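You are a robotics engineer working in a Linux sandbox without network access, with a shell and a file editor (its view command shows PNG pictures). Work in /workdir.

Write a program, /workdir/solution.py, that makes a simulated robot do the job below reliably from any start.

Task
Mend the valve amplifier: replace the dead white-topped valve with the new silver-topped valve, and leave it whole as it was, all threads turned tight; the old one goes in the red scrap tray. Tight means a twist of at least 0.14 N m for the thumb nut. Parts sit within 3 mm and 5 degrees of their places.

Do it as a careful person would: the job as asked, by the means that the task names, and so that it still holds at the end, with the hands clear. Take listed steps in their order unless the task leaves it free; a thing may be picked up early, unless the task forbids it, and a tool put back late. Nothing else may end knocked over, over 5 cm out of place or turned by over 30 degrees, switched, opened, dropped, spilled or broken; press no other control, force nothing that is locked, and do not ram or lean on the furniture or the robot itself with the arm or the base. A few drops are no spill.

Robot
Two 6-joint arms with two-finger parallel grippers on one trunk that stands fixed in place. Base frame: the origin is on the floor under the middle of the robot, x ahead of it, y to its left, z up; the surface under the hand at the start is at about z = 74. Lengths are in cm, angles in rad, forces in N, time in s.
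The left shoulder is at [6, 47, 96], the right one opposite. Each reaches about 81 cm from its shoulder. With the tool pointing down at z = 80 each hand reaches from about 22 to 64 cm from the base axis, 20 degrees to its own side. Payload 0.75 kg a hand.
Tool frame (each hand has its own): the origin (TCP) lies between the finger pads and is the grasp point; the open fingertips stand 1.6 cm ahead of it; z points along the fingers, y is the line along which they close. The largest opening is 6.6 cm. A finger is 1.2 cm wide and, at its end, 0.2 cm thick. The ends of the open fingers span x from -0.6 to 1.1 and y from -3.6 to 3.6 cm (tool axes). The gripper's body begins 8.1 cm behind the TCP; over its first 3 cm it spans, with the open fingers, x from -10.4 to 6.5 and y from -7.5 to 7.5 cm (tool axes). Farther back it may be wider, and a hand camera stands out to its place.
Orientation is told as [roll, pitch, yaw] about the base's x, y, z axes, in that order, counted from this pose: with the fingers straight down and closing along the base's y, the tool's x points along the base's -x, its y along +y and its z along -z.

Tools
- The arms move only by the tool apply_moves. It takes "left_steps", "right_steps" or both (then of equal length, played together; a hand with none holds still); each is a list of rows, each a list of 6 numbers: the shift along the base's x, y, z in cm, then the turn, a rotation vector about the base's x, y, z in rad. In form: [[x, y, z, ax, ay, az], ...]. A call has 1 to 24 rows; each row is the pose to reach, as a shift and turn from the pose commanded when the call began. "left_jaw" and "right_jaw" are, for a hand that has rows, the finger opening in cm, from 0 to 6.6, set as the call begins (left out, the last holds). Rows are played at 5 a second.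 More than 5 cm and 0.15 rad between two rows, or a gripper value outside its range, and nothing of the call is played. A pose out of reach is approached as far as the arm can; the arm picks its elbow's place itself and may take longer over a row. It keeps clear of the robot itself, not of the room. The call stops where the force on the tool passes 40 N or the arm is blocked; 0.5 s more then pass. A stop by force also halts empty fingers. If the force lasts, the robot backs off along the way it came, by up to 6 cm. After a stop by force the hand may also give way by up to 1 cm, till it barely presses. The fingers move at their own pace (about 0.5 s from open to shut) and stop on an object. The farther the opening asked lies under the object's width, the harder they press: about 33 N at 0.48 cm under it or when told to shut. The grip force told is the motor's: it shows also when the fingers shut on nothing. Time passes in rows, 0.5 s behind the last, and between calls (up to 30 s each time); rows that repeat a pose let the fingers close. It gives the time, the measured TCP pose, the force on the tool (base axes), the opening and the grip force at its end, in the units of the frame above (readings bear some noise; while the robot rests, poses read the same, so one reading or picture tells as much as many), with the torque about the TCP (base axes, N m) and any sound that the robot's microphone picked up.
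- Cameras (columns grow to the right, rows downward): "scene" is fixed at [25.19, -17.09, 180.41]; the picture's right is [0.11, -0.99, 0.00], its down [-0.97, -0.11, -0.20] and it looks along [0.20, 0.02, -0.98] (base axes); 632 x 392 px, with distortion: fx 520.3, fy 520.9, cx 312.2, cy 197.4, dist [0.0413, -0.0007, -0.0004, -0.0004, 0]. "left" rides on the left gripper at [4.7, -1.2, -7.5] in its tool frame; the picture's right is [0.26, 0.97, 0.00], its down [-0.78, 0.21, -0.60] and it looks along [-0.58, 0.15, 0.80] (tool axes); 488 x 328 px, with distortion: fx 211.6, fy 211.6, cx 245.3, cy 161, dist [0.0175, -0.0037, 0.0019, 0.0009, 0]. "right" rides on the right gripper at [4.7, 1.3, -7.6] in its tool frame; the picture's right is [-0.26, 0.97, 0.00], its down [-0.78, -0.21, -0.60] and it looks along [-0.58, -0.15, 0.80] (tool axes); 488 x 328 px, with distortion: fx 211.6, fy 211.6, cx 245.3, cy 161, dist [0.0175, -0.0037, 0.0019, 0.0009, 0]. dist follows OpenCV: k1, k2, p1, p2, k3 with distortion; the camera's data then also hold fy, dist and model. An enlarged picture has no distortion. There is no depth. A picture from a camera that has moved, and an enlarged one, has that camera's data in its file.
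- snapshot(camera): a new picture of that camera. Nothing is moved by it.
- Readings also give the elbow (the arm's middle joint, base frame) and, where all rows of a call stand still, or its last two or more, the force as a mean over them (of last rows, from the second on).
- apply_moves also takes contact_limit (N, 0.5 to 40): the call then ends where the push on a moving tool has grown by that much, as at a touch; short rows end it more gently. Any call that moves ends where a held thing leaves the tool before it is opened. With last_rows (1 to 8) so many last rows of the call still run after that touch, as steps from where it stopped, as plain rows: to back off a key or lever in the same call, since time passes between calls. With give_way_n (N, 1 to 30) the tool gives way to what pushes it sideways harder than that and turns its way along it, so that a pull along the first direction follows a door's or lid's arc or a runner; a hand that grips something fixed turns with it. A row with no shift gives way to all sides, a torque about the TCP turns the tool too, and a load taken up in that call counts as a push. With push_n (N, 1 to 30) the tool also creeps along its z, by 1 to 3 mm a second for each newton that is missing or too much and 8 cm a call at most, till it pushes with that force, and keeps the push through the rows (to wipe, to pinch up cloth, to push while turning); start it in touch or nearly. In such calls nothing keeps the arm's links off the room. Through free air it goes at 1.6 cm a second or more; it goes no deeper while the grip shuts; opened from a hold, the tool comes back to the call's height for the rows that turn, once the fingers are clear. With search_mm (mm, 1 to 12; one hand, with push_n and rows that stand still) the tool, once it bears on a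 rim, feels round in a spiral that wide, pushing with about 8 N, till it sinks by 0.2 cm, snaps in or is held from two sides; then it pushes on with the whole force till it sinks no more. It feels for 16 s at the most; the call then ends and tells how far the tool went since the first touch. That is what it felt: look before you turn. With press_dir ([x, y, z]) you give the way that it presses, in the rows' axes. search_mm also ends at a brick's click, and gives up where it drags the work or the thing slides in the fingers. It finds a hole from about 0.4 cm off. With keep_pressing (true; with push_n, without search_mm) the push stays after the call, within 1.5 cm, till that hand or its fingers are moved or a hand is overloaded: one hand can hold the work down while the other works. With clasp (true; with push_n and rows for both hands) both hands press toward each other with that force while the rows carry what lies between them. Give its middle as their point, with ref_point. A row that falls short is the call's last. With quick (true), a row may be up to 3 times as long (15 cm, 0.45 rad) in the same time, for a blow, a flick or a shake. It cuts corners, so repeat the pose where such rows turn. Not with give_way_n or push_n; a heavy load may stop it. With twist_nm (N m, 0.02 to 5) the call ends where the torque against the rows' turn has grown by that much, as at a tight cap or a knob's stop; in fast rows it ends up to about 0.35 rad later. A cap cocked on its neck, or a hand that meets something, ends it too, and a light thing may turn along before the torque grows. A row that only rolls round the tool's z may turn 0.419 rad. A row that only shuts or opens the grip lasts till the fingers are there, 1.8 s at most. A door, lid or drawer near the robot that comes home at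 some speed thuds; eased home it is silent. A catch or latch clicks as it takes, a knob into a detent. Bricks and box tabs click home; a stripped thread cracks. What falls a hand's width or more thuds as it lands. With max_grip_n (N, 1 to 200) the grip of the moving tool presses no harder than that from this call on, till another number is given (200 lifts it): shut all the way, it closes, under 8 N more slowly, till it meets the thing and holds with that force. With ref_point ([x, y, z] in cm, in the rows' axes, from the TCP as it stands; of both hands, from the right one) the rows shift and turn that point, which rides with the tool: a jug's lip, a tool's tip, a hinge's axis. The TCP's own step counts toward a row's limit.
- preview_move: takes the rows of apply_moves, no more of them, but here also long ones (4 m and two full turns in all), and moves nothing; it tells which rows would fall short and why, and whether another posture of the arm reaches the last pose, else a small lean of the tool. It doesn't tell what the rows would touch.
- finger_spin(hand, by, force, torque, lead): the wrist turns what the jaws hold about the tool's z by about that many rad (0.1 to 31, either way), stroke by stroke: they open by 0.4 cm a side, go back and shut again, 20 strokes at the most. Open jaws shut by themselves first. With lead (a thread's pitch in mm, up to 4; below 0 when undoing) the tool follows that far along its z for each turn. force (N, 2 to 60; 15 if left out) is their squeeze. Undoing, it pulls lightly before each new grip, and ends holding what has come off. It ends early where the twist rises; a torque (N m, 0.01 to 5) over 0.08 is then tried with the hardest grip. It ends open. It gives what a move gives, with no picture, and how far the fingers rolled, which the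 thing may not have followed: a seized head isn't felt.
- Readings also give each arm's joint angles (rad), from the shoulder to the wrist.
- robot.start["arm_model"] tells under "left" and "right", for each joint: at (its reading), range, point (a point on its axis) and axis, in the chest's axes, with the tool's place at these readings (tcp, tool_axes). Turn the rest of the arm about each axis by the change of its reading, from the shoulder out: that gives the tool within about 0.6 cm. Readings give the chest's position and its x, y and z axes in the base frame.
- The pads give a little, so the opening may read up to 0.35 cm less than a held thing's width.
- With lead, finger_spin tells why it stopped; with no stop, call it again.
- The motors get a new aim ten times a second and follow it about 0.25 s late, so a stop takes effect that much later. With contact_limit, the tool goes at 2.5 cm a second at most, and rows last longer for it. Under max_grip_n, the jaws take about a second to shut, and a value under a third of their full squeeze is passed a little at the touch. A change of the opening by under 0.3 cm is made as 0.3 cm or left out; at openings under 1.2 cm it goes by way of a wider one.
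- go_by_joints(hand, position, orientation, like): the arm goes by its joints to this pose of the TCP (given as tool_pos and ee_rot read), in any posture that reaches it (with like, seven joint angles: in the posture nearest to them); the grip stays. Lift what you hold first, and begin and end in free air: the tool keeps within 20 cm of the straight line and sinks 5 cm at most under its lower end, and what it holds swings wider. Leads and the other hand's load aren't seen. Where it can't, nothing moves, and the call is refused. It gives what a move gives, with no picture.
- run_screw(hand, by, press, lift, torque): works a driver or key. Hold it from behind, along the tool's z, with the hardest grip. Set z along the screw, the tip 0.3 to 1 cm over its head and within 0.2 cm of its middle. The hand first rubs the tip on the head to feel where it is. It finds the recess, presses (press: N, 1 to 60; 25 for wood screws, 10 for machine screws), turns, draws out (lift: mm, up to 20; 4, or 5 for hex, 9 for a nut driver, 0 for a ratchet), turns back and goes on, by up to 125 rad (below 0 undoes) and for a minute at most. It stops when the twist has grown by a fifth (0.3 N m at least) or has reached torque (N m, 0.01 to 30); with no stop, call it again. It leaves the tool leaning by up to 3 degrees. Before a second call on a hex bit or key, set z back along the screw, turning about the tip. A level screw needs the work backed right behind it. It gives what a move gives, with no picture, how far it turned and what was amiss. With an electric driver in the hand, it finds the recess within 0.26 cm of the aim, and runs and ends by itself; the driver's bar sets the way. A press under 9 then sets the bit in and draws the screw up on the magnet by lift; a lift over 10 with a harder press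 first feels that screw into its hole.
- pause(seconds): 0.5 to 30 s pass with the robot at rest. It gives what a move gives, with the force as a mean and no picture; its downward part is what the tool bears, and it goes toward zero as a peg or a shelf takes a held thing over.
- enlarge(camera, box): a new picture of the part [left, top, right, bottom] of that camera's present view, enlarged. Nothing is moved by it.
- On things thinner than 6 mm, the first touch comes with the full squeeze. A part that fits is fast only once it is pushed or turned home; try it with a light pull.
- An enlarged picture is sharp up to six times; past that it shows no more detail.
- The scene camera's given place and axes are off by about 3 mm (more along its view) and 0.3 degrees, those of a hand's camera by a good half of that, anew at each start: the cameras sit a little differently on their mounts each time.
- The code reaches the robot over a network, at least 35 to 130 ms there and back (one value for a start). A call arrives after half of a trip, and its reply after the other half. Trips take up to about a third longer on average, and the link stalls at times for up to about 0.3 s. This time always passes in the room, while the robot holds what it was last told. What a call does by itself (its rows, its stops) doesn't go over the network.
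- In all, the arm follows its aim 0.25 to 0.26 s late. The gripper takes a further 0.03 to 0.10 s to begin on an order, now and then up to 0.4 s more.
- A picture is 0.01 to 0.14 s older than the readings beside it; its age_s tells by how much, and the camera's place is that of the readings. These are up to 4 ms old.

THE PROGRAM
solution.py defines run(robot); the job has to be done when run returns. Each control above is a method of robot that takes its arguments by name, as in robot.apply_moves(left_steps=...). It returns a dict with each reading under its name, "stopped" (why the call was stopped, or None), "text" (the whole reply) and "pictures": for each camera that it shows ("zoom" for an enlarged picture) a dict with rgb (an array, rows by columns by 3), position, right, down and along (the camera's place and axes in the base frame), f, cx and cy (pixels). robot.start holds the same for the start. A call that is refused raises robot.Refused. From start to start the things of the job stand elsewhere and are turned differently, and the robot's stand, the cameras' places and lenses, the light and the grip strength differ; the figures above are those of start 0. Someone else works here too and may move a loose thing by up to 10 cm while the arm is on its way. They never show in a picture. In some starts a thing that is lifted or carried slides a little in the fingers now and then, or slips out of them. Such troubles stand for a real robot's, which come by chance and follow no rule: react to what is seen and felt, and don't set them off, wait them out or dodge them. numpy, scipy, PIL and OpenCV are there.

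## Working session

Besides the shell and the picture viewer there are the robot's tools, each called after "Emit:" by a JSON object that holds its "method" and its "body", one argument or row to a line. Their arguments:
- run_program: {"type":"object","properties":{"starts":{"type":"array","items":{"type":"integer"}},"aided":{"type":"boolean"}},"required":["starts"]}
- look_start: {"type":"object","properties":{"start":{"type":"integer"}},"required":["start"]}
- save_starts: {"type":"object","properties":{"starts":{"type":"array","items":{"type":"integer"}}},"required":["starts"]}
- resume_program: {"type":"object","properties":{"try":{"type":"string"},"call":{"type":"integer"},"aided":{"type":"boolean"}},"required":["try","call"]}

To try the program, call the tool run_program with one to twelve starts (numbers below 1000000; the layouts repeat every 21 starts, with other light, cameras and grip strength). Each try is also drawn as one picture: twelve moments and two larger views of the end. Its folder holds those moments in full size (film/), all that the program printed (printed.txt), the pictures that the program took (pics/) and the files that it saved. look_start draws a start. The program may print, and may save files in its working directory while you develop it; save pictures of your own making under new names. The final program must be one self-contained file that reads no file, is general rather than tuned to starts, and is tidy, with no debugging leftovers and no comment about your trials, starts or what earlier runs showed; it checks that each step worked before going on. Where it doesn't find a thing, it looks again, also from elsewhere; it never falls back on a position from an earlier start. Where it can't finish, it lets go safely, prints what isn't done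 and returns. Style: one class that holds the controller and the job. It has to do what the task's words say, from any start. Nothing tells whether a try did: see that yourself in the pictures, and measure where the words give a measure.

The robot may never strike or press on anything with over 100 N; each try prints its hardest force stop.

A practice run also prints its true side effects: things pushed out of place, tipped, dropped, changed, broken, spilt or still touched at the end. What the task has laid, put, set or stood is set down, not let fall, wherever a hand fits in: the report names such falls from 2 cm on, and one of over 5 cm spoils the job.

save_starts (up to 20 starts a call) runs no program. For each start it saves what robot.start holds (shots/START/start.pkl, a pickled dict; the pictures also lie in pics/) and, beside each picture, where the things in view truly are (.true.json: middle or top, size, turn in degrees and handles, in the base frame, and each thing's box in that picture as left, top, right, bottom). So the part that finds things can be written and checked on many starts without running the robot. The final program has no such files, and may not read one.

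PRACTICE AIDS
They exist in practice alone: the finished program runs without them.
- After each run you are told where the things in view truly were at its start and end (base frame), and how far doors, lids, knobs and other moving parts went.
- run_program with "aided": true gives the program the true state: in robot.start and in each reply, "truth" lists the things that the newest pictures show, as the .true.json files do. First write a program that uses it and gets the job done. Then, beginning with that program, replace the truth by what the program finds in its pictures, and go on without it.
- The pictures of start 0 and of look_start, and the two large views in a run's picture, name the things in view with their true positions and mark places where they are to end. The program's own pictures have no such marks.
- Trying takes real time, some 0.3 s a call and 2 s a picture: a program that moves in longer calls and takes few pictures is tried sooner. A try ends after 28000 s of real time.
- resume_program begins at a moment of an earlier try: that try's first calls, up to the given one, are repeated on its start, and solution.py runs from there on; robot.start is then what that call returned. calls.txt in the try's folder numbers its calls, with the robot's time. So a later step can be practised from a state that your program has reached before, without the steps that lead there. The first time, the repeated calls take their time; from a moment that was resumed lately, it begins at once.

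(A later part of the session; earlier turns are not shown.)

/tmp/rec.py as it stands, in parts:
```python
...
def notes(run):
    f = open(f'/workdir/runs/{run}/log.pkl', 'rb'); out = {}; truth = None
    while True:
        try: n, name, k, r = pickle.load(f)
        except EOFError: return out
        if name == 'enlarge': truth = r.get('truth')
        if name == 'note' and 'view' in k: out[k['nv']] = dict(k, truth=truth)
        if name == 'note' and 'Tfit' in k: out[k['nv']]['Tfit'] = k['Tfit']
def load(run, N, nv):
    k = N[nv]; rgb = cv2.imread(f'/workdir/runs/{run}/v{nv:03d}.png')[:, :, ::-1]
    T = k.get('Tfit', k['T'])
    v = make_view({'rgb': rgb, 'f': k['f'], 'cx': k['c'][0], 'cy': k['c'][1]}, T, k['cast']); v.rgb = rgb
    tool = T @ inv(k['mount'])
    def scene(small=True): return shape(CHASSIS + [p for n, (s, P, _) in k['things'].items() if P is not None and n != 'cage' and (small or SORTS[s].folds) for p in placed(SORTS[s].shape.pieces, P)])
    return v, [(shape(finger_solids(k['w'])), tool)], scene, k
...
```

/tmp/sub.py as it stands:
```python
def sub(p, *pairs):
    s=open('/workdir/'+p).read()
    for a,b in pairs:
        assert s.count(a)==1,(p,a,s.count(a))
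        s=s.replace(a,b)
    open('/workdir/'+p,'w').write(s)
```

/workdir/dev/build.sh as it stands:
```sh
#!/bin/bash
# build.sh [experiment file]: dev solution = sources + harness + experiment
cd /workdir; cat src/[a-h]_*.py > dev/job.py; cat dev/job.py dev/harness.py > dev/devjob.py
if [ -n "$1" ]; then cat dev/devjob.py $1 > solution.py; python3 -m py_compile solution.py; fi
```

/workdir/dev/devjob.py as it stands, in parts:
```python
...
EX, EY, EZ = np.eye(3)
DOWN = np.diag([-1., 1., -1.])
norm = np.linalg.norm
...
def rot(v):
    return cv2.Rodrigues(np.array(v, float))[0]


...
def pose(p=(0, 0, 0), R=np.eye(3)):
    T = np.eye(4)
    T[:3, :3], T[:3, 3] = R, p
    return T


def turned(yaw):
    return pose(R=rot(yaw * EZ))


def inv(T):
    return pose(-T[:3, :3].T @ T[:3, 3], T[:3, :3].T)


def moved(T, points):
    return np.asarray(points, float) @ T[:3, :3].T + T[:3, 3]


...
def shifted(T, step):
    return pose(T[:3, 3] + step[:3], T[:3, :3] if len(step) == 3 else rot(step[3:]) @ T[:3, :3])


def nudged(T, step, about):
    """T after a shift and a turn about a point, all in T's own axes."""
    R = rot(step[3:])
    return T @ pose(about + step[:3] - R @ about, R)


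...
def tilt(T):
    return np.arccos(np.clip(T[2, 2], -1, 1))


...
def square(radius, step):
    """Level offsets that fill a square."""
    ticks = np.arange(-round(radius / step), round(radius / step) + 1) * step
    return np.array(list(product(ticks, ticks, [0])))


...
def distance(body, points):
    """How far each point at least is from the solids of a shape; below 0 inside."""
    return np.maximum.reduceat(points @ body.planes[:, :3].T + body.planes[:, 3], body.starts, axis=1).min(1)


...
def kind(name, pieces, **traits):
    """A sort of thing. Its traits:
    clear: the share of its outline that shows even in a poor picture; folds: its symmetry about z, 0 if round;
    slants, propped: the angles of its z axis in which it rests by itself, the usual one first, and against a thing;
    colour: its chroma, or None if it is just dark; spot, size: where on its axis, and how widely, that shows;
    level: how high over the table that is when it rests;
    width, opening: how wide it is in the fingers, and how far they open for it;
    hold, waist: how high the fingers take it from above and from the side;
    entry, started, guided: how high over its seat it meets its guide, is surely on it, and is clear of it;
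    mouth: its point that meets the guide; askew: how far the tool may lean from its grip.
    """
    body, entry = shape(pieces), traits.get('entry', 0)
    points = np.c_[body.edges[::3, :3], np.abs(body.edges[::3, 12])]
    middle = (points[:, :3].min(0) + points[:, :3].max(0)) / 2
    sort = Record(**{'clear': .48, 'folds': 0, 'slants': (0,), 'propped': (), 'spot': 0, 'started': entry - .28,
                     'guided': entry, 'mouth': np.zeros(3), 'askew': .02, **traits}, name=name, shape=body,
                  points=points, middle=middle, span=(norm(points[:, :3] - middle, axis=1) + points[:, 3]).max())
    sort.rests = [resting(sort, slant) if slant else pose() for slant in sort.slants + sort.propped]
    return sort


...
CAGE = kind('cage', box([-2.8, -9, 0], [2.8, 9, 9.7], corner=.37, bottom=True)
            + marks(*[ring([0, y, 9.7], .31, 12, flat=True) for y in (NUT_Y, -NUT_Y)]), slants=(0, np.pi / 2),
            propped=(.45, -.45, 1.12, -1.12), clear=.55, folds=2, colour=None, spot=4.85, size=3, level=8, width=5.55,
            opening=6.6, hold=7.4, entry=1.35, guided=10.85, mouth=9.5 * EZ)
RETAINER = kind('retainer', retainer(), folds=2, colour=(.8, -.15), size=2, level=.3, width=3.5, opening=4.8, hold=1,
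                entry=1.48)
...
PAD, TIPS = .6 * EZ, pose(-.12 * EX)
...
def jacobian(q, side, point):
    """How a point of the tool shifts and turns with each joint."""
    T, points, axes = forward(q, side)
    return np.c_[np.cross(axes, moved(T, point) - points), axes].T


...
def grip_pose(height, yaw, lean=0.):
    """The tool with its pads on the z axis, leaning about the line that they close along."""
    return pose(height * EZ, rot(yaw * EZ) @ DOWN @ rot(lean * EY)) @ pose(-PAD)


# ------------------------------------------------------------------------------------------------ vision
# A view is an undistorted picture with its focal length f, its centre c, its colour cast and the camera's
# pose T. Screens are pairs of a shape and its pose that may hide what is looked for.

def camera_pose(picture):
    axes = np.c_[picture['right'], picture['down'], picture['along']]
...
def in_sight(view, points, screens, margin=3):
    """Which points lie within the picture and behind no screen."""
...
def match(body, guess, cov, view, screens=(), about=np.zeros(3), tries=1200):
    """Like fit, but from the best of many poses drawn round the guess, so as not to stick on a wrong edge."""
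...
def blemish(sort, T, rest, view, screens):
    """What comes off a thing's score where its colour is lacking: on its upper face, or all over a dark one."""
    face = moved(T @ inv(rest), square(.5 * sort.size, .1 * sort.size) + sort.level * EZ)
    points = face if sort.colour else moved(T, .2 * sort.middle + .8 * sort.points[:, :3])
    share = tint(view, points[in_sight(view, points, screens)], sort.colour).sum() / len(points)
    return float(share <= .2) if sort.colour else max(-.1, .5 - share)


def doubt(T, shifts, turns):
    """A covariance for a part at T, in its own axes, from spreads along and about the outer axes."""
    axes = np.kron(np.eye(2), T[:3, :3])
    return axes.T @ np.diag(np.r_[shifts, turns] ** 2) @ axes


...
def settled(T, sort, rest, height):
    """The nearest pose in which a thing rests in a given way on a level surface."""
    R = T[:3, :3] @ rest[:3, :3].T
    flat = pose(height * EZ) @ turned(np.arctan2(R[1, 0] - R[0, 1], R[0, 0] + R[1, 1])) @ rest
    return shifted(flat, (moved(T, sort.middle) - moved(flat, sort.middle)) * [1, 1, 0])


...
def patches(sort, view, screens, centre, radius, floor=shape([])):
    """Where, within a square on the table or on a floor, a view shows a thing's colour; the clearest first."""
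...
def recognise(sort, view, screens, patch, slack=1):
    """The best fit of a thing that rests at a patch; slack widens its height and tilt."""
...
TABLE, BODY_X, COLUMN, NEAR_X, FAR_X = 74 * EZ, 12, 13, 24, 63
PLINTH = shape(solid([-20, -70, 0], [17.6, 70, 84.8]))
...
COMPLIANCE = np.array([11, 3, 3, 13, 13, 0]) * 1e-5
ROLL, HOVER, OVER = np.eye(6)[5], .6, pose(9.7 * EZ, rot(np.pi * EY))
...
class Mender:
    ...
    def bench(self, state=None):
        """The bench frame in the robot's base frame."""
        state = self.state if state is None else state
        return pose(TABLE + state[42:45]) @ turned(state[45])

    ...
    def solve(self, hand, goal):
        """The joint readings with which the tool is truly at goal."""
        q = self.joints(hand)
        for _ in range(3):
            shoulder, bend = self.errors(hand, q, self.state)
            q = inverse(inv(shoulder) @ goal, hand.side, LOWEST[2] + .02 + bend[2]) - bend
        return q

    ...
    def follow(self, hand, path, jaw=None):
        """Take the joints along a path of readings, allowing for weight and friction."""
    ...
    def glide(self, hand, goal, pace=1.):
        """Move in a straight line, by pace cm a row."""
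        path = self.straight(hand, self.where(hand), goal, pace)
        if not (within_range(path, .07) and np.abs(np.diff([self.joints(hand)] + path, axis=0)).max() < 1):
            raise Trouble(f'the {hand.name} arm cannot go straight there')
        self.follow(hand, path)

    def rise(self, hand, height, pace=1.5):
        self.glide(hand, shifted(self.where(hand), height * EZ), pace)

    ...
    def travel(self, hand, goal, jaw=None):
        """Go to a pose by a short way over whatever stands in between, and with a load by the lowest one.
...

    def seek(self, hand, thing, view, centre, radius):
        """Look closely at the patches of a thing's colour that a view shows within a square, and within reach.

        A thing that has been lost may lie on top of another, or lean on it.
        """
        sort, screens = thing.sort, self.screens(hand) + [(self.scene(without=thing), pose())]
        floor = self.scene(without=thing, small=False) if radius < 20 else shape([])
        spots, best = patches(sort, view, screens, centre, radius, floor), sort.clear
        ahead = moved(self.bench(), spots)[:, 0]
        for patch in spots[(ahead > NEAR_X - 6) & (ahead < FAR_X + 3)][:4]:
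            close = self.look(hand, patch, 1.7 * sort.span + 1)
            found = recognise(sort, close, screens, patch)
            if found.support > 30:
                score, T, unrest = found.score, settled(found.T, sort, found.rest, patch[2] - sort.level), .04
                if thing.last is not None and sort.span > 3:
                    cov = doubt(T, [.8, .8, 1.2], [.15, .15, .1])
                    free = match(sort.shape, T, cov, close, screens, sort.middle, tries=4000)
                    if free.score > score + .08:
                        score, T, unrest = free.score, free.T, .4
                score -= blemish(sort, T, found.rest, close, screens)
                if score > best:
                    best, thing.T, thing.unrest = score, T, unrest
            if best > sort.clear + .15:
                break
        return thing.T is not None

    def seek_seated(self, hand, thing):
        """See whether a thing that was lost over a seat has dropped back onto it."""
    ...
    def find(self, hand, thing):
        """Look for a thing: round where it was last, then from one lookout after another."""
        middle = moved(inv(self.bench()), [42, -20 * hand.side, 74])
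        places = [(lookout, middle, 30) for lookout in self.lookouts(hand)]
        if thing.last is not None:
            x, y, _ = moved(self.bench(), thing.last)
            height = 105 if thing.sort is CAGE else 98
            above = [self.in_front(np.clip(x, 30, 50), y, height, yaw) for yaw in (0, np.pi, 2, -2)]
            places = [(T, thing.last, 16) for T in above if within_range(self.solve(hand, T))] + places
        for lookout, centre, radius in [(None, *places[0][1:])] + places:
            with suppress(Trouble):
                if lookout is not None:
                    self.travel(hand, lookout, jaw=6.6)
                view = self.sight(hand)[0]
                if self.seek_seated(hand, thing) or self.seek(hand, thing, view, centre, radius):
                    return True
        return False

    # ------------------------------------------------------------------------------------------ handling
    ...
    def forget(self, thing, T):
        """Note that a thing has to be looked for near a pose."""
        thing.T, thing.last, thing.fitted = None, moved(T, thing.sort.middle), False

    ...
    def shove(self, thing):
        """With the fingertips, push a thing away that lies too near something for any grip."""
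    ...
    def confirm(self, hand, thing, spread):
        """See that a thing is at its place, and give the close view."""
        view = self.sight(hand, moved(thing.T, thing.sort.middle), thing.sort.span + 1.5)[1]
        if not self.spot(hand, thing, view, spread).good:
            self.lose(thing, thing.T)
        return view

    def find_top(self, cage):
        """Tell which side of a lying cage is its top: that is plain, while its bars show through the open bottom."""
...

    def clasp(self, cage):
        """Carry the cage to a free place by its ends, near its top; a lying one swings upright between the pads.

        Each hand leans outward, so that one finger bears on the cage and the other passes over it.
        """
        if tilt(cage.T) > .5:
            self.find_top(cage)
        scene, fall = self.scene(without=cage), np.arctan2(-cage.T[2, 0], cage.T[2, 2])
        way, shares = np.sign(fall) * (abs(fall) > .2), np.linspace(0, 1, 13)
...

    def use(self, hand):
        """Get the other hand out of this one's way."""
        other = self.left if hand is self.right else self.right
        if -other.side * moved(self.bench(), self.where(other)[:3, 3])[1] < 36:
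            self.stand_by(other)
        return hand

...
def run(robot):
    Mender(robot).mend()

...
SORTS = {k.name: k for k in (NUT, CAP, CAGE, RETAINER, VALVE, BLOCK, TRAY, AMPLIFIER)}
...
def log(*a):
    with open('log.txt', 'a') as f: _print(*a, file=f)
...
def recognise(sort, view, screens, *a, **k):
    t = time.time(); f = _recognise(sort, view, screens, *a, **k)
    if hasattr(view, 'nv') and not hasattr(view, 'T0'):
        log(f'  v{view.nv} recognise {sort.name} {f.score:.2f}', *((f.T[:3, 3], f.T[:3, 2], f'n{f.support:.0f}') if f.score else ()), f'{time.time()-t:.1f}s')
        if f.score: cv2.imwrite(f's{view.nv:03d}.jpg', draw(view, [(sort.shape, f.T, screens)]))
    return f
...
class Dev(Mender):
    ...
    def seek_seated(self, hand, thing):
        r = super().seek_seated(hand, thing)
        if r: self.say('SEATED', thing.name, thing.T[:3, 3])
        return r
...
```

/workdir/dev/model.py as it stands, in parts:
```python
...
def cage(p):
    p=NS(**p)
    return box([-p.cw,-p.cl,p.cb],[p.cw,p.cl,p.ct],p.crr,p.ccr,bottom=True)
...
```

```bash
cd /tmp; cat > /tmp/stat.py <<'EOF'
exec(open('/tmp/rec.py').read().split("if __name__")[0])
import re, glob
from multiprocessing import Pool
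def job(run):
    out = []
    try: L = open(f'/workdir/runs/{run}/log.txt').read(); N = notes(run)
    except Exception as e: return out
    for nv, sc, p, z in re.findall(r'v(\d+) recognise cage (\S+) \[([^\]]*)\] \[([^\]]*)\]', L):
        nv = int(nv); p = np.array(p.split(), float); z = np.array(z.split(), float)
        if float(sc) < .5: continue
        view, own, scene, k = load(run, N, nv); own = own + [(PLINTH, inv(k['bench']))]; screens = own + [(scene(), pose())]
        tr = [t for t in k['truth'] or [] if 'cage' in t['name']]
        mid = p + 4.85 * z; low = p[2] - min(CAGE.rests, key=lambda r: abs(r[2, 2] - z[2]))[2, 3]
        patch = np.r_[mid[:2], 8 + (low if low > 1.5 else 0)]
        found = recognise(CAGE, view, screens, patch)
        if found.support <= 30: continue
        score, T = found.score, settled(found.T, CAGE, found.rest, patch[2] - 8)
        free = match(CAGE.shape, T, doubt(T, [.8, .8, 1.2], [.15, .15, .1]), view, screens, CAGE.middle, tries=4000)
        if free.score > score + .08: score, T = free.score, free.T
        b = blemish(CAGE, T, found.rest, view, screens)
        pts = moved(T, CAGE.points[:, :3]); seen = in_sight(view, pts, own).mean(); inpic = in_sight(view, pts, []).mean()
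        if score - b < .5: continue
        if tr:
            t = tr[0]; c = moved(inv(k['bench']), t['centre']); err = norm(moved(T, CAGE.middle) - c)
            dt = min(abs(np.degrees(tilt(T)) - t['tilt']), abs(180 - np.degrees(tilt(T)) - t['tilt']))
        else: err = dt = 99
        out.append((seen, f'{run[:3]} v{nv} seen {seen:.2f} inpic {inpic:.2f} score {score:.2f} b {b:.2f} -> {score - b:.2f} n{found.support:.0f} err {err:.1f} dtilt {dt:.0f}' + ('  WRONG' if err > 2.5 or dt > 15 else '')))
    return out
runs = [os.path.basename(r) for r in sorted(glob.glob('/workdir/runs/*')) if int(os.path.basename(r)[:3]) >= 73 and os.path.exists(r + '/log.pkl')]
with Pool(4) as p: res = sorted(sum(p.map(job, runs), []))
for _, s in res: print(s)
EOF
nproc; OMP_NUM_THREADS=1 timeout 550 python3 /tmp/stat.py
```

```text
2
088 v510 seen 0.31 inpic 0.85 score 0.74 b 0.23 -> 0.51 n34 err 4.8 dtilt 26  WRONG
090 v501 seen 0.34 inpic 0.55 score 0.78 b 0.17 -> 0.61 n31 err 3.2 dtilt 90  WRONG
091 v501 seen 0.35 inpic 0.53 score 0.75 b 0.14 -> 0.60 n32 err 3.8 dtilt 90  WRONG
086 v518 seen 0.35 inpic 0.88 score 0.80 b 0.10 -> 0.69 n64 err 0.7 dtilt 0
097 v504 seen 0.35 inpic 0.35 score 0.87 b 0.24 -> 0.63 n37 err 0.7 dtilt 0
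108 v501 seen 0.35 inpic 0.35 score 0.85 b 0.25 -> 0.60 n38 err 0.3 dtilt 0
089 v521 seen 0.37 inpic 0.37 score 0.85 b 0.19 -> 0.66 n69 err 2.8 dtilt 70  WRONG
095 v507 seen 0.39 inpic 0.42 score 0.84 b 0.28 -> 0.56 n89 err 0.4 dtilt 0
104 v504 seen 0.39 inpic 0.39 score 0.89 b 0.16 -> 0.73 n38 err 0.5 dtilt 0
105 v511 seen 0.41 inpic 0.41 score 0.78 b 0.19 -> 0.59 n61 err 7.0 dtilt 69  WRONG
082 v504 seen 0.43 inpic 0.60 score 0.78 b 0.06 -> 0.72 n64 err 0.8 dtilt 0
083 v505 seen 0.44 inpic 0.60 score 0.79 b 0.04 -> 0.74 n63 err 0.8 dtilt 0
105 v510 seen 0.51 inpic 0.51 score 0.76 b 0.08 -> 0.69 n65 err 4.4 dtilt 69  WRONG
087 v534 seen 0.55 inpic 1.00 score 0.63 b 0.00 -> 0.63 n79 err 7.4 dtilt 26  WRONG
088 v504 seen 0.55 inpic 0.56 score 0.63 b 0.05 -> 0.58 n87 err 7.4 dtilt 64  WRONG
086 v550 seen 0.57 inpic 0.57 score 0.79 b 0.15 -> 0.64 n93 err 0.6 dtilt 0
103 v513 seen 0.58 inpic 1.00 score 0.60 b 0.03 -> 0.57 n52 err 2.8 dtilt 90  WRONG
087 v539 seen 0.60 inpic 1.00 score 0.76 b 0.08 -> 0.67 n72 err 0.7 dtilt 0
103 v511 seen 0.62 inpic 0.66 score 0.83 b 0.08 -> 0.75 n62 err 0.2 dtilt 0
089 v527 seen 0.64 inpic 1.00 score 0.79 b -0.07 -> 0.85 n60 err 2.7 dtilt 2  WRONG
086 v539 seen 0.65 inpic 0.68 score 0.68 b 0.01 -> 0.67 n100 err 0.6 dtilt 0
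089 v543 seen 0.66 inpic 0.66 score 0.87 b -0.01 -> 0.88 n123 err 99.0 dtilt 99  WRONG
102 v511 seen 0.69 inpic 0.72 score 0.67 b -0.03 -> 0.70 n79 err 4.2 dtilt 0  WRONG
084 v522 seen 0.70 inpic 0.73 score 0.67 b 0.09 -> 0.58 n125 err 0.5 dtilt 0
086 v562 seen 0.70 inpic 0.78 score 0.76 b -0.10 -> 0.86 n103 err 0.5 dtilt 0
086 v597 seen 0.70 inpic 0.70 score 0.80 b -0.10 -> 0.90 n130 err 0.7 dtilt 0
092 v504 seen 0.70 inpic 0.70 score 0.79 b -0.08 -> 0.87 n86 err 0.7 dtilt 0
103 v503 seen 0.73 inpic 0.76 score 0.64 b -0.02 -> 0.65 n85 err 4.6 dtilt 0  WRONG
086 v581 seen 0.73 inpic 0.73 score 0.81 b -0.10 -> 0.91 n139 err 99.0 dtilt 99  WRONG
090 v503 seen 0.74 inpic 0.74 score 0.78 b -0.06 -> 0.84 n88 err 0.7 dtilt 0
091 v503 seen 0.74 inpic 0.74 score 0.79 b -0.04 -> 0.83 n88 err 0.7 dtilt 0
086 v530 seen 0.76 inpic 1.00 score 0.74 b -0.07 -> 0.81 n86 err 0.9 dtilt 0
087 v550 seen 0.77 inpic 1.00 score 0.80 b 0.19 -> 0.62 n81 err 0.5 dtilt 0
095 v525 seen 0.77 inpic 1.00 score 0.66 b 0.05 -> 0.61 n85 err 2.4 dtilt 26  WRONG
089 v515 seen 0.78 inpic 0.78 score 0.66 b -0.05 -> 0.71 n56 err 9.9 dtilt 22  WRONG
084 v537 seen 0.80 inpic 1.00 score 0.79 b -0.10 -> 0.89 n68 err 0.7 dtilt 0
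084 v538 seen 0.80 inpic 1.00 score 0.77 b -0.10 -> 0.87 n101 err 0.7 dtilt 0
084 v547 seen 0.81 inpic 0.81 score 0.72 b -0.10 -> 0.82 n55 err 1.1 dtilt 0
103 v509 seen 0.81 inpic 1.00 score 0.84 b -0.10 -> 0.94 n72 err 0.4 dtilt 0
089 v531 seen 0.82 inpic 0.91 score 0.66 b -0.08 -> 0.74 n134 err 1.7 dtilt 20  WRONG
095 v516 seen 0.83 inpic 1.00 score 0.77 b -0.10 -> 0.87 n76 err 0.3 dtilt 0
105 v522 seen 0.83 inpic 1.00 score 0.58 b 0.04 -> 0.54 n92 err 0.8 dtilt 0
084 v556 seen 0.84 inpic 0.84 score 0.74 b -0.10 -> 0.84 n62 err 1.0 dtilt 0
093 v505 seen 0.84 inpic 0.84 score 0.70 b -0.10 -> 0.80 n61 err 0.9 dtilt 0
082 v513 seen 0.84 inpic 1.00 score 0.61 b 0.02 -> 0.59 n96 err 0.9 dtilt 0
088 v530 seen 0.84 inpic 0.84 score 0.90 b -0.10 -> 1.00 n114 err 0.7 dtilt 0
097 v515 seen 0.84 inpic 1.00 score 0.72 b -0.10 -> 0.82 n90 err 0.5 dtilt 0
087 v514 seen 0.85 inpic 1.00 score 0.72 b -0.08 -> 0.80 n87 err 0.6 dtilt 0
084 v525 seen 0.85 inpic 0.85 score 0.77 b -0.10 -> 0.87 n61 err 1.0 dtilt 0
088 v546 seen 0.85 inpic 1.00 score 0.89 b -0.02 -> 0.91 n104 err 0.4 dtilt 0
088 v521 seen 0.86 inpic 0.86 score 0.90 b -0.10 -> 1.00 n109 err 0.6 dtilt 0
088 v512 seen 0.88 inpic 0.88 score 0.64 b -0.10 -> 0.74 n104 err 0.5 dtilt 0
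103 v501 seen 0.88 inpic 1.00 score 0.86 b -0.10 -> 0.96 n81 err 0.1 dtilt 0
102 v519 seen 0.88 inpic 1.00 score 0.72 b -0.09 -> 0.81 n97 err 0.2 dtilt 0
103 v507 seen 0.90 inpic 1.00 score 0.85 b -0.10 -> 0.95 n74 err 0.3 dtilt 0
088 v536 seen 0.90 inpic 0.92 score 0.64 b -0.10 -> 0.74 n94 err 0.3 dtilt 0
083 v514 seen 0.93 inpic 1.00 score 0.74 b -0.04 -> 0.78 n125 err 0.6 dtilt 0
086 v572 seen 0.94 inpic 0.99 score 0.71 b -0.10 -> 0.81 n125 err 0.5 dtilt 0
104 v513 seen 0.94 inpic 1.00 score 0.83 b -0.10 -> 0.93 n128 err 0.6 dtilt 0
105 v527 seen 0.96 inpic 0.96 score 0.75 b -0.10 -> 0.85 n94 err 1.0 dtilt 4
095 v503 seen 0.97 inpic 0.97 score 0.68 b 0.09 -> 0.59 n98 err 13.4 dtilt 38  WRONG
085 v508 seen 0.97 inpic 0.97 score 0.82 b -0.10 -> 0.92 n114 err 0.9 dtilt 0
087 v528 seen 0.98 inpic 1.00 score 0.56 b -0.10 -> 0.66 n90 err 0.5 dtilt 0
094 v575 seen 0.99 inpic 0.99 score 0.84 b -0.10 -> 0.94 n92 err 0.6 dtilt 1
089 v505 seen 1.00 inpic 1.00 score 0.65 b -0.10 -> 0.75 n38 err 23.5 dtilt 0  WRONG
095 v502 seen 1.00 inpic 1.00 score 0.65 b 0.08 -> 0.57 n69 err 13.4 dtilt 38  WRONG
```

```bash
cd /workdir; python3 - <<'EOF'
exec(open('/tmp/sub.py').read())
sub('src/c_models.py',
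("""    clear: the share of its outline that shows even in a poor picture; folds: its symmetry about z, 0 if round;
""","""    clear: the share of its outline that shows even in a poor picture; wary: how much more ends a search for it;
    folds: its symmetry about z, 0 if round;
"""),
("""    sort = Record(**{'clear': .48, 'folds': 0, 'slants': (0,), 'propped': (), 'spot': 0, 'started': entry - .28,
                     'guided': entry, 'mouth': np.zeros(3), 'askew': .02, **traits}, name=name, shape=body,
                  points=points, middle=middle, span=(norm(points[:, :3] - middle, axis=1) + points[:, 3]).max())
""","""    usual = dict(clear=.48, wary=0, folds=0, slants=(0,), propped=(), spot=0, started=entry - .28, guided=entry,
                 mouth=np.zeros(3), askew=.02)
    sort = Record(**usual | traits, name=name, shape=body, points=points, middle=middle,
                  span=(norm(points[:, :3] - middle, axis=1) + points[:, 3]).max())
"""),
("""            propped=(.45, -.45, 1.12, -1.12), clear=.55, folds=2, colour=None, spot=4.85, size=3, level=8, width=5.55,
            opening=6.6, hold=7.4, entry=1.35, guided=10.85, mouth=9.5 * EZ)
""","""            propped=(.45, -.45, 1.12, -1.12), clear=.55, wary=.2, folds=2, colour=None, spot=4.85, size=3, level=8,
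            width=5.55, opening=6.6, hold=7.4, entry=1.35, guided=10.85, mouth=9.5 * EZ)
"""))
sub('src/f_sensing.py',
('''    def seek(self, hand, thing, view, centre, radius):
        """Look closely at the patches of a thing's colour that a view shows within a square, and within reach.

        A thing that has been lost may lie on top of another, or lean on it.
''','''    def seek(self, hand, thing, view, centre, radius, best):
        """Look closely at the patches of a thing's colour that a view shows within a square, and within reach.

        Gives the best sighting so far. A thing that has been lost may lie on top of another, or lean on it.
'''),
("spots, best = patches(sort, view, screens, centre, radius, floor), sort.clear","spots = patches(sort, view, screens, centre, radius, floor)"),
("""                if score > best:
                    best, thing.T, thing.unrest = score, T, unrest
            if best > sort.clear + .15:
                break
        return thing.T is not None
""","""                if score > best.score:
                    best = Record(score=score, T=T, unrest=unrest)
            if best.score > sort.clear + max(.15, sort.wary):
                break
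        return best
"""),
("""        for lookout, centre, radius in [(None, *places[0][1:])] + places:
""","""        best = Record(score=thing.sort.clear, T=None, unrest=thing.unrest)
        for lookout, centre, radius in [(None, *places[0][1:])] + places:
"""),
("""                if self.seek_seated(hand, thing) or self.seek(hand, thing, view, centre, radius):
                    return True
        return False
""","""                if self.seek_seated(hand, thing):
                    return True
                best = self.seek(hand, thing, view, centre, radius, best)
            if best.score > thing.sort.clear + thing.sort.wary:
                break
        thing.T, thing.unrest = best.T, best.unrest
        return thing.T is not None
"""))
s=open('src/g_handling.py').read()
a=s.index("    def clasp(self"); b=s.index("    def use(self")
s=s[:a]+'''    def carriage(self, cage, spot, fall):
        """The easiest way to take the cage to a free place, clasped at a spot on its ends, as it rolls by an angle."""
        scene, shares, best = self.scene(without=cage), np.linspace(0, 1, 13), Record(cost=np.inf)

        def rolled(share, shift):
            T, end = (nudged(cage.T, -part * fall * np.eye(6)[4], 2.8 * np.sign(fall) * EX) for part in (share, 1))
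            return shifted(T, min(1, 2 * share) * shift - share * end[2, 3] * bool(fall) * EZ)

        def effort(hand, R, shift):
            return sum(self.effort(hand, clasp_pose(hand.side, R, rolled(share, shift), spot, 1.5), 6.6, scene)
                       for share in (0, 1))

        def room(shift):
            points = [moved(rolled(share, shift), CAGE.points[:, :3]) for share in shares]
            rooms = [distance(scene, spots).min() for spots in points]
            free = min(rooms) > min(0, rooms[0]) - .3 and moved(self.bench(), points[-1])[:, 0].min() > NEAR_X
            return min(rooms[-1], 4) if free else -np.inf

        heading = np.arctan2(-cage.T[0, 1], cage.T[1, 1])
        stances = [[rot((heading + yaw) * EZ) @ rot(hand.side * lean * EX) @ rot(turn * EZ) @ DOWN
                    for lean, turn, yaw in product((.75, .6, .9), (0, np.pi), (0, .4, -.4))] for hand in self.hands]
        for cost, shift in sorted(((.15 * norm(shift) - room(shift), shift) for shift in square(12, 3)),
                                  key=lambda item: item[0]):
            if cost < best.cost - 1 and (fall or shift.any()):
                options = [min(((effort(hand, R, shift) + .05 * k, R) for k, R in enumerate(some)),
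                               key=lambda option: option[0]) for hand, some in zip(self.hands, stances)]
                cost += options[0][0] + options[1][0]
                if cost < best.cost:
                    lift, end = 2 * bool(fall) * EZ, rolled(1, shift)
                    path = [shifted(rolled(share, shift), share * lift) for share in shares]
                    best = Record(cost=cost, spot=spot, path=path + [shifted(end, lift / 2), end],
                                  stances=[(hand, R) for hand, (_, R) in zip(self.hands, options)])
        return best

    def clasp(self, cage):
        """Take the cage between both hands, near its top, and lift: if it lies, it swings upright between the pads.

        Where the hands cannot get at its top, they slide it to where they can.
        """
        if tilt(cage.T) > .5:
            self.find_top(cage)
        fall = np.arctan2(-cage.T[2, 0], cage.T[2, 2])
        ways = [(8.3 * EZ + .5 * np.sign(fall) * (abs(fall) > .2) * EX, fall), (1.4 * EZ, 0), (8.3 * EZ, 0)]
        way = next((way for way in (self.carriage(cage, *way) for way in ways) if way.cost < np.inf), None)
        if way is None:
            return self.shove(cage)
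        for hand, R in way.stances:
            self.travel(hand, shifted(clasp_pose(hand.side, R, cage.T, way.spot, 1.5), 7 * EZ), jaw=6.6)
            self.confirm(hand, cage, .4)
        start, end = cage.T, way.path[-1]
        self.forget(cage, end)
        for hand, R in way.stances:
            self.glide(hand, clasp_pose(hand.side, R, start, way.spot, 1.5))
        for T, force in [*product([start], (0, 4, 8)), *product(way.path, [12]), *product([end], (6, 0))]:
            for hand, R in way.stances:
                q, inward = self.solve(hand, clasp_pose(hand.side, R, T, way.spot)), (self.bench() @ T)[:3, 1]
                self.follow(hand, [q + COMPLIANCE * (hand.side * force * inward @ jacobian(q, hand.side, PAD)[:3])])
        for hand, R in way.stances:
            self.glide(hand, clasp_pose(hand.side, R, end, way.spot, 1.5), .4)
            self.rise(hand, 5)

'''+s[b:]
open('src/g_handling.py','w').write(s)
sub('src/c_models.py',
('''    return pose(height * EZ, rot(yaw * EZ) @ DOWN @ rot(lean * EY)) @ pose(-PAD)
''','''    return pose(height * EZ, rot(yaw * EZ) @ DOWN @ rot(lean * EY)) @ pose(-PAD)


def clasp_pose(side, R, cage, spot, apart=0.):
    """The open tool, leaning outward, with its lower fingertip at a spot on an end of the cage."""
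    tip = np.array([.35, -3.3 * np.sign(R[2, 1]), 1.68])
    return pose(moved(cage, spot - side * (9 + apart) * EY), R) @ pose(-tip)
'''))
EOF
awk 'length>120' src/*; bash dev/build.sh; cat > /tmp/cl.py <<'EOF'
import os; os.chdir('/tmp')
exec(open('/workdir/dev/devjob.py').read())
m = Mender.__new__(Mender); m.__dict__.update(pickle.load(open('/workdir/runs/107_start237/state_14.pkl', 'rb')))
for t in m.things.values(): t.sort = SORTS[t.sort.name]
c = m.things['cage']
for x, y, yaw in ((23.1, -14.2, -5), (22.5, -3, 0), (25, -3, 20), (26, -20, -25), (28, 8, 10), (28,-5,50), (30, -10, 80)):
  for flip in (pose(), OVER):
    T = turned(np.radians(yaw)) @ CAGE.rests[1] @ flip
    c.T = shifted(T, (moved(inv(m.bench()), [x, y, 0]) - moved(T, CAGE.middle)) * [1, 1, 0])
    fall = np.arctan2(-c.T[2, 0], c.T[2, 2]); out = []
    for way in [(8.3 * EZ + .5 * np.sign(fall) * EX, fall), (1.4 * EZ, 0), (8.3 * EZ, 0)]:
        t = time.time(); w = m.carriage(c, *way)
        out.append(f'{w.cost:.1f} {time.time() - t:.0f}s' + ('' if w.cost == np.inf else f' to {moved(m.bench() @ w.path[-1], CAGE.middle)[:2].round(0)}'))
        if w.cost < np.inf: break
    print(x, y, yaw, 'top', c.T[:2, 2], out, flush=True)
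EOF
timeout 570 python3 /tmp/cl.py
```

```text
23.1 -14.2 -5 top [ 1.   -0.09] ['inf 0s', 'inf 5s', '-0.1 1s to [32. -8.]']
23.1 -14.2 -5 top [-1.    0.09] ['inf 11s', '-0.1 1s to [32. -8.]']
22.5 -3 0 top [1. 0.] ['-1.9 1s to [27. -3.]']
22.5 -3 0 top [-1.  0.] ['inf 9s', '-2.3 1s to [31. -6.]']
25 -3 20 top [0.94 0.34] ['-1.8 1s to [30. -6.]']
25 -3 20 top [-0.94 -0.34] ['inf 8s', '2.9 3s to [34. -9.]']
26 -20 -25 top [ 0.91 -0.42] ['inf 3s', 'inf 1s', 'inf 2s']
26 -20 -25 top [-0.91  0.42] ['inf 4s', 'inf 2s', 'inf 1s']
28 8 10 top [0.98 0.17] ['-1.2 1s to [29. -2.]']
28 8 10 top [-0.98 -0.17] ['-1.2 1s to [30. -3.]']
28 -5 50 top [0.64 0.77] ['inf 0s', 'inf 0s', 'inf 0s']
28 -5 50 top [-0.64 -0.77] ['inf 2s', 'inf 0s', 'inf 0s']
30 -10 80 top [0.17 0.98] ['inf 0s', 'inf 0s', 'inf 0s']
30 -10 80 top [-0.17 -0.98] ['inf 0s', 'inf 0s', 'inf 0s']
```

```bash
cd /workdir; ls; wc -l src/*; cat /tmp/e.sh; cat /tmp/g.sh; cat /tmp/d.sh; cat /tmp/k.sh; cat /tmp/l.sh
```

```text
__pycache__
dev
pics
runs
shots
solution.py
src
start0
tmpv
   95 src/a_geometry.py
  134 src/b_shapes.py
  212 src/c_models.py
  239 src/d_vision.py
  317 src/e_control.py
  197 src/f_sensing.py
  367 src/g_handling.py
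  286 src/h_job.py
 1847 total
#!/bin/bash
# e.sh run step last
cp /tmp/drop.py /tmp/drop_run.py
echo "def run(robot): lost(robot, '/workdir/runs/$1/state_$2.pkl', $2, $3)" >> /tmp/drop_run.py
bash /workdir/dev/build.sh /tmp/drop_run.py
#!/bin/bash
cp /tmp/drop.py /tmp/drop_run.py
echo "def run(robot): again(robot, '/workdir/runs/$1/state_$2.pkl', $2, ${3:-None})" >> /tmp/drop_run.py
bash /workdir/dev/build.sh /tmp/drop_run.py
#!/bin/bash
# d.sh run step drop
cp /tmp/drop.py /tmp/drop_run.py
echo "def run(robot): trial(robot, '/workdir/runs/$1/state_$2.pkl', $2, $3)" >> /tmp/drop_run.py
bash /workdir/dev/build.sh /tmp/drop_run.py
#!/bin/bash
grep -E "perched|TRUE|DROP|RECOVER|set upright|face|top toward|SEATED|GAVE|CHECKP|STOPPED|grasp|heard" ${1:-$(ls -d /workdir/runs/* | tail -1)}/log.txt | awk '/TRUE/ && p ~ /upright|toward/ && $0 != "" && t++%2 {p=$0; next} {p=$0; print}' | cut -c1-130 | head -${2:-45}
#!/bin/bash
grep -vE "locate|trim|settled|tint|inspect" ${1:-$(ls -d /workdir/runs/* | tail -1)}/log.txt | cut -c1-170
```

```bash
cd /workdir; diff -r /tmp/src_106 src
```

```text
diff -r /tmp/src_106/c_models.py src/c_models.py
71c71,72
<     clear: the share of its outline that shows even in a poor picture; folds: its symmetry about z, 0 if round;
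---
>     clear: the share of its outline that shows even in a poor picture; wary: how much more ends a search for it;
>     folds: its symmetry about z, 0 if round;
83,85c84,87
<     sort = Record(**{'clear': .48, 'folds': 0, 'slants': (0,), 'propped': (), 'spot': 0, 'started': entry - .28,
<                      'guided': entry, 'mouth': np.zeros(3), 'askew': .02, **traits}, name=name, shape=body,
<                   points=points, middle=middle, span=(norm(points[:, :3] - middle, axis=1) + points[:, 3]).max())
---
>     usual = dict(clear=.48, wary=0, folds=0, slants=(0,), propped=(), spot=0, started=entry - .28, guided=entry,
>                  mouth=np.zeros(3), askew=.02)
>     sort = Record(**usual | traits, name=name, shape=body, points=points, middle=middle,
>                   span=(norm(points[:, :3] - middle, axis=1) + points[:, 3]).max())
97,98c99,100
<             propped=(.45, -.45, 1.12, -1.12), clear=.55, folds=2, colour=None, spot=4.85, size=3, level=8, width=5.55,
<             opening=6.6, hold=7.4, entry=1.35, guided=10.85, mouth=9.5 * EZ)
---
>             propped=(.45, -.45, 1.12, -1.12), clear=.55, wary=.2, folds=2, colour=None, spot=4.85, size=3, level=8,
>             width=5.55, opening=6.6, hold=7.4, entry=1.35, guided=10.85, mouth=9.5 * EZ)
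202a205,210
> 
> 
> def clasp_pose(side, R, cage, spot, apart=0.):
>     """The open tool, leaning outward, with its lower fingertip at a spot on an end of the cage."""
>     tip = np.array([.35, -3.3 * np.sign(R[2, 1]), 1.68])
>     return pose(moved(cage, spot - side * (9 + apart) * EY), R) @ pose(-tip)
diff -r /tmp/src_106/f_sensing.py src/f_sensing.py
104c104
<     def seek(self, hand, thing, view, centre, radius):
---
>     def seek(self, hand, thing, view, centre, radius, best):
107c107
<         A thing that has been lost may lie on top of another, or lean on it.
---
>         Gives the best sighting so far. A thing that has been lost may lie on top of another, or lean on it.
111c111
<         spots, best = patches(sort, view, screens, centre, radius, floor), sort.clear
---
>         spots = patches(sort, view, screens, centre, radius, floor)
124,126c124,126
<                 if score > best:
<                     best, thing.T, thing.unrest = score, T, unrest
<             if best > sort.clear + .15:
---
>                 if score > best.score:
>                     best = Record(score=score, T=T, unrest=unrest)
>             if best.score > sort.clear + max(.15, sort.wary):
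128c128
<         return thing.T is not None
---
>         return best
183a184
>         best = Record(score=thing.sort.clear, T=None, unrest=thing.unrest)
189c190
<                 if self.seek_seated(hand, thing) or self.seek(hand, thing, view, centre, radius):
---
>                 if self.seek_seated(hand, thing):
191c192,196
<         return False
---
>                 best = self.seek(hand, thing, view, centre, radius, best)
>             if best.score > thing.sort.clear + thing.sort.wary:
>                 break
>         thing.T, thing.unrest = best.T, best.unrest
>         return thing.T is not None
diff -r /tmp/src_106/g_handling.py src/g_handling.py
221,229c221,223
<     def clasp(self, cage):
<         """Carry the cage to a free place by its ends, near its top; a lying one swings upright between the pads.
< 
<         Each hand leans outward, so that one finger bears on the cage and the other passes over it.
<         """
<         if tilt(cage.T) > .5:
<             self.find_top(cage)
<         scene, fall = self.scene(without=cage), np.arctan2(-cage.T[2, 0], cage.T[2, 2])
<         way, shares = np.sign(fall) * (abs(fall) > .2), np.linspace(0, 1, 13)
---
>     def carriage(self, cage, spot, fall):
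>         """The easiest way to take the cage to a free place, clasped at a spot on its ends, as it rolls by an angle."""
>         scene, shares, best = self.scene(without=cage), np.linspace(0, 1, 13), Record(cost=np.inf)
232,237c226,227
<             T, end = (nudged(cage.T, -part * fall * np.eye(6)[4], 2.8 * way * EX) for part in (share, 1))
<             return shifted(T, min(1, 2 * share) * shift - share * end[2, 3] * EZ)
< 
<         def touching(hand, R, T, apart=0):
<             tip = np.array([.35, -3.3 * np.sign(R[2, 1]), 1.68])
<             return pose(moved(T, [.5 * way, -hand.side * (9 + apart), 8.3]), R) @ pose(-tip)
---
>             T, end = (nudged(cage.T, -part * fall * np.eye(6)[4], 2.8 * np.sign(fall) * EX) for part in (share, 1))
>             return shifted(T, min(1, 2 * share) * shift - share * end[2, 3] * bool(fall) * EZ)
240c230,231
<             return sum(self.effort(hand, touching(hand, R, rolled(share, shift), 1.5), 6.6, scene) for share in (0, 1))
---
>             return sum(self.effort(hand, clasp_pose(hand.side, R, rolled(share, shift), spot, 1.5), 6.6, scene)
>                        for share in (0, 1))
251d241
<         best = Record(cost=np.inf)
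254c244
<             if cost < best.cost - 1:
---
>             if cost < best.cost - 1 and (fall or shift.any()):
259,260c249,265
<                     best = Record(cost=cost, shift=shift, stances=list(zip(self.hands, (R for _, R in options))))
<         if best.cost == np.inf:
---
>                     lift, end = 2 * bool(fall) * EZ, rolled(1, shift)
>                     path = [shifted(rolled(share, shift), share * lift) for share in shares]
>                     best = Record(cost=cost, spot=spot, path=path + [shifted(end, lift / 2), end],
>                                   stances=[(hand, R) for hand, (_, R) in zip(self.hands, options)])
>         return best
> 
>     def clasp(self, cage):
>         """Take the cage between both hands, near its top, and lift: if it lies, it swings upright between the pads.
> 
>         Where the hands cannot get at its top, they slide it to where they can.
>         """
>         if tilt(cage.T) > .5:
>             self.find_top(cage)
>         fall = np.arctan2(-cage.T[2, 0], cage.T[2, 2])
>         ways = [(8.3 * EZ + .5 * np.sign(fall) * (abs(fall) > .2) * EX, fall), (1.4 * EZ, 0), (8.3 * EZ, 0)]
>         way = next((way for way in (self.carriage(cage, *way) for way in ways) if way.cost < np.inf), None)
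>         if way is None:
262,263c267,268
<         for hand, R in best.stances:
<             self.travel(hand, shifted(touching(hand, R, cage.T, 1.5), 7 * EZ), jaw=6.6)
---
>         for hand, R in way.stances:
>             self.travel(hand, shifted(clasp_pose(hand.side, R, cage.T, way.spot, 1.5), 7 * EZ), jaw=6.6)
265,266c270
<         start, end = cage.T, rolled(1, best.shift)
<         path = [shifted(rolled(share, best.shift), 2 * share * EZ) for share in shares] + [shifted(end, EZ), end]
---
>         start, end = cage.T, way.path[-1]
268,275c272,279
<         for hand, R in best.stances:
<             self.glide(hand, touching(hand, R, start, 1.5))
<         for T, force in [*product([start], (0, 4, 8)), *product(path, [12]), *product([end], (6, 0))]:
<             for hand, R in best.stances:
<                 q, inward = self.solve(hand, touching(hand, R, T)), hand.side * (self.bench() @ T)[:3, 1]
<                 self.follow(hand, [q + COMPLIANCE * (force * inward @ jacobian(q, hand.side, PAD)[:3])])
<         for hand, R in best.stances:
<             self.glide(hand, touching(hand, R, end, 1.5), .4)
---
>         for hand, R in way.stances:
>             self.glide(hand, clasp_pose(hand.side, R, start, way.spot, 1.5))
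>         for T, force in [*product([start], (0, 4, 8)), *product(way.path, [12]), *product([end], (6, 0))]:
>             for hand, R in way.stances:
>                 q, inward = self.solve(hand, clasp_pose(hand.side, R, T, way.spot)), (self.bench() @ T)[:3, 1]
>                 self.follow(hand, [q + COMPLIANCE * (hand.side * force * inward @ jacobian(q, hand.side, PAD)[:3])])
>         for hand, R in way.stances:
>             self.glide(hand, clasp_pose(hand.side, R, end, way.spot, 1.5), .4)
```

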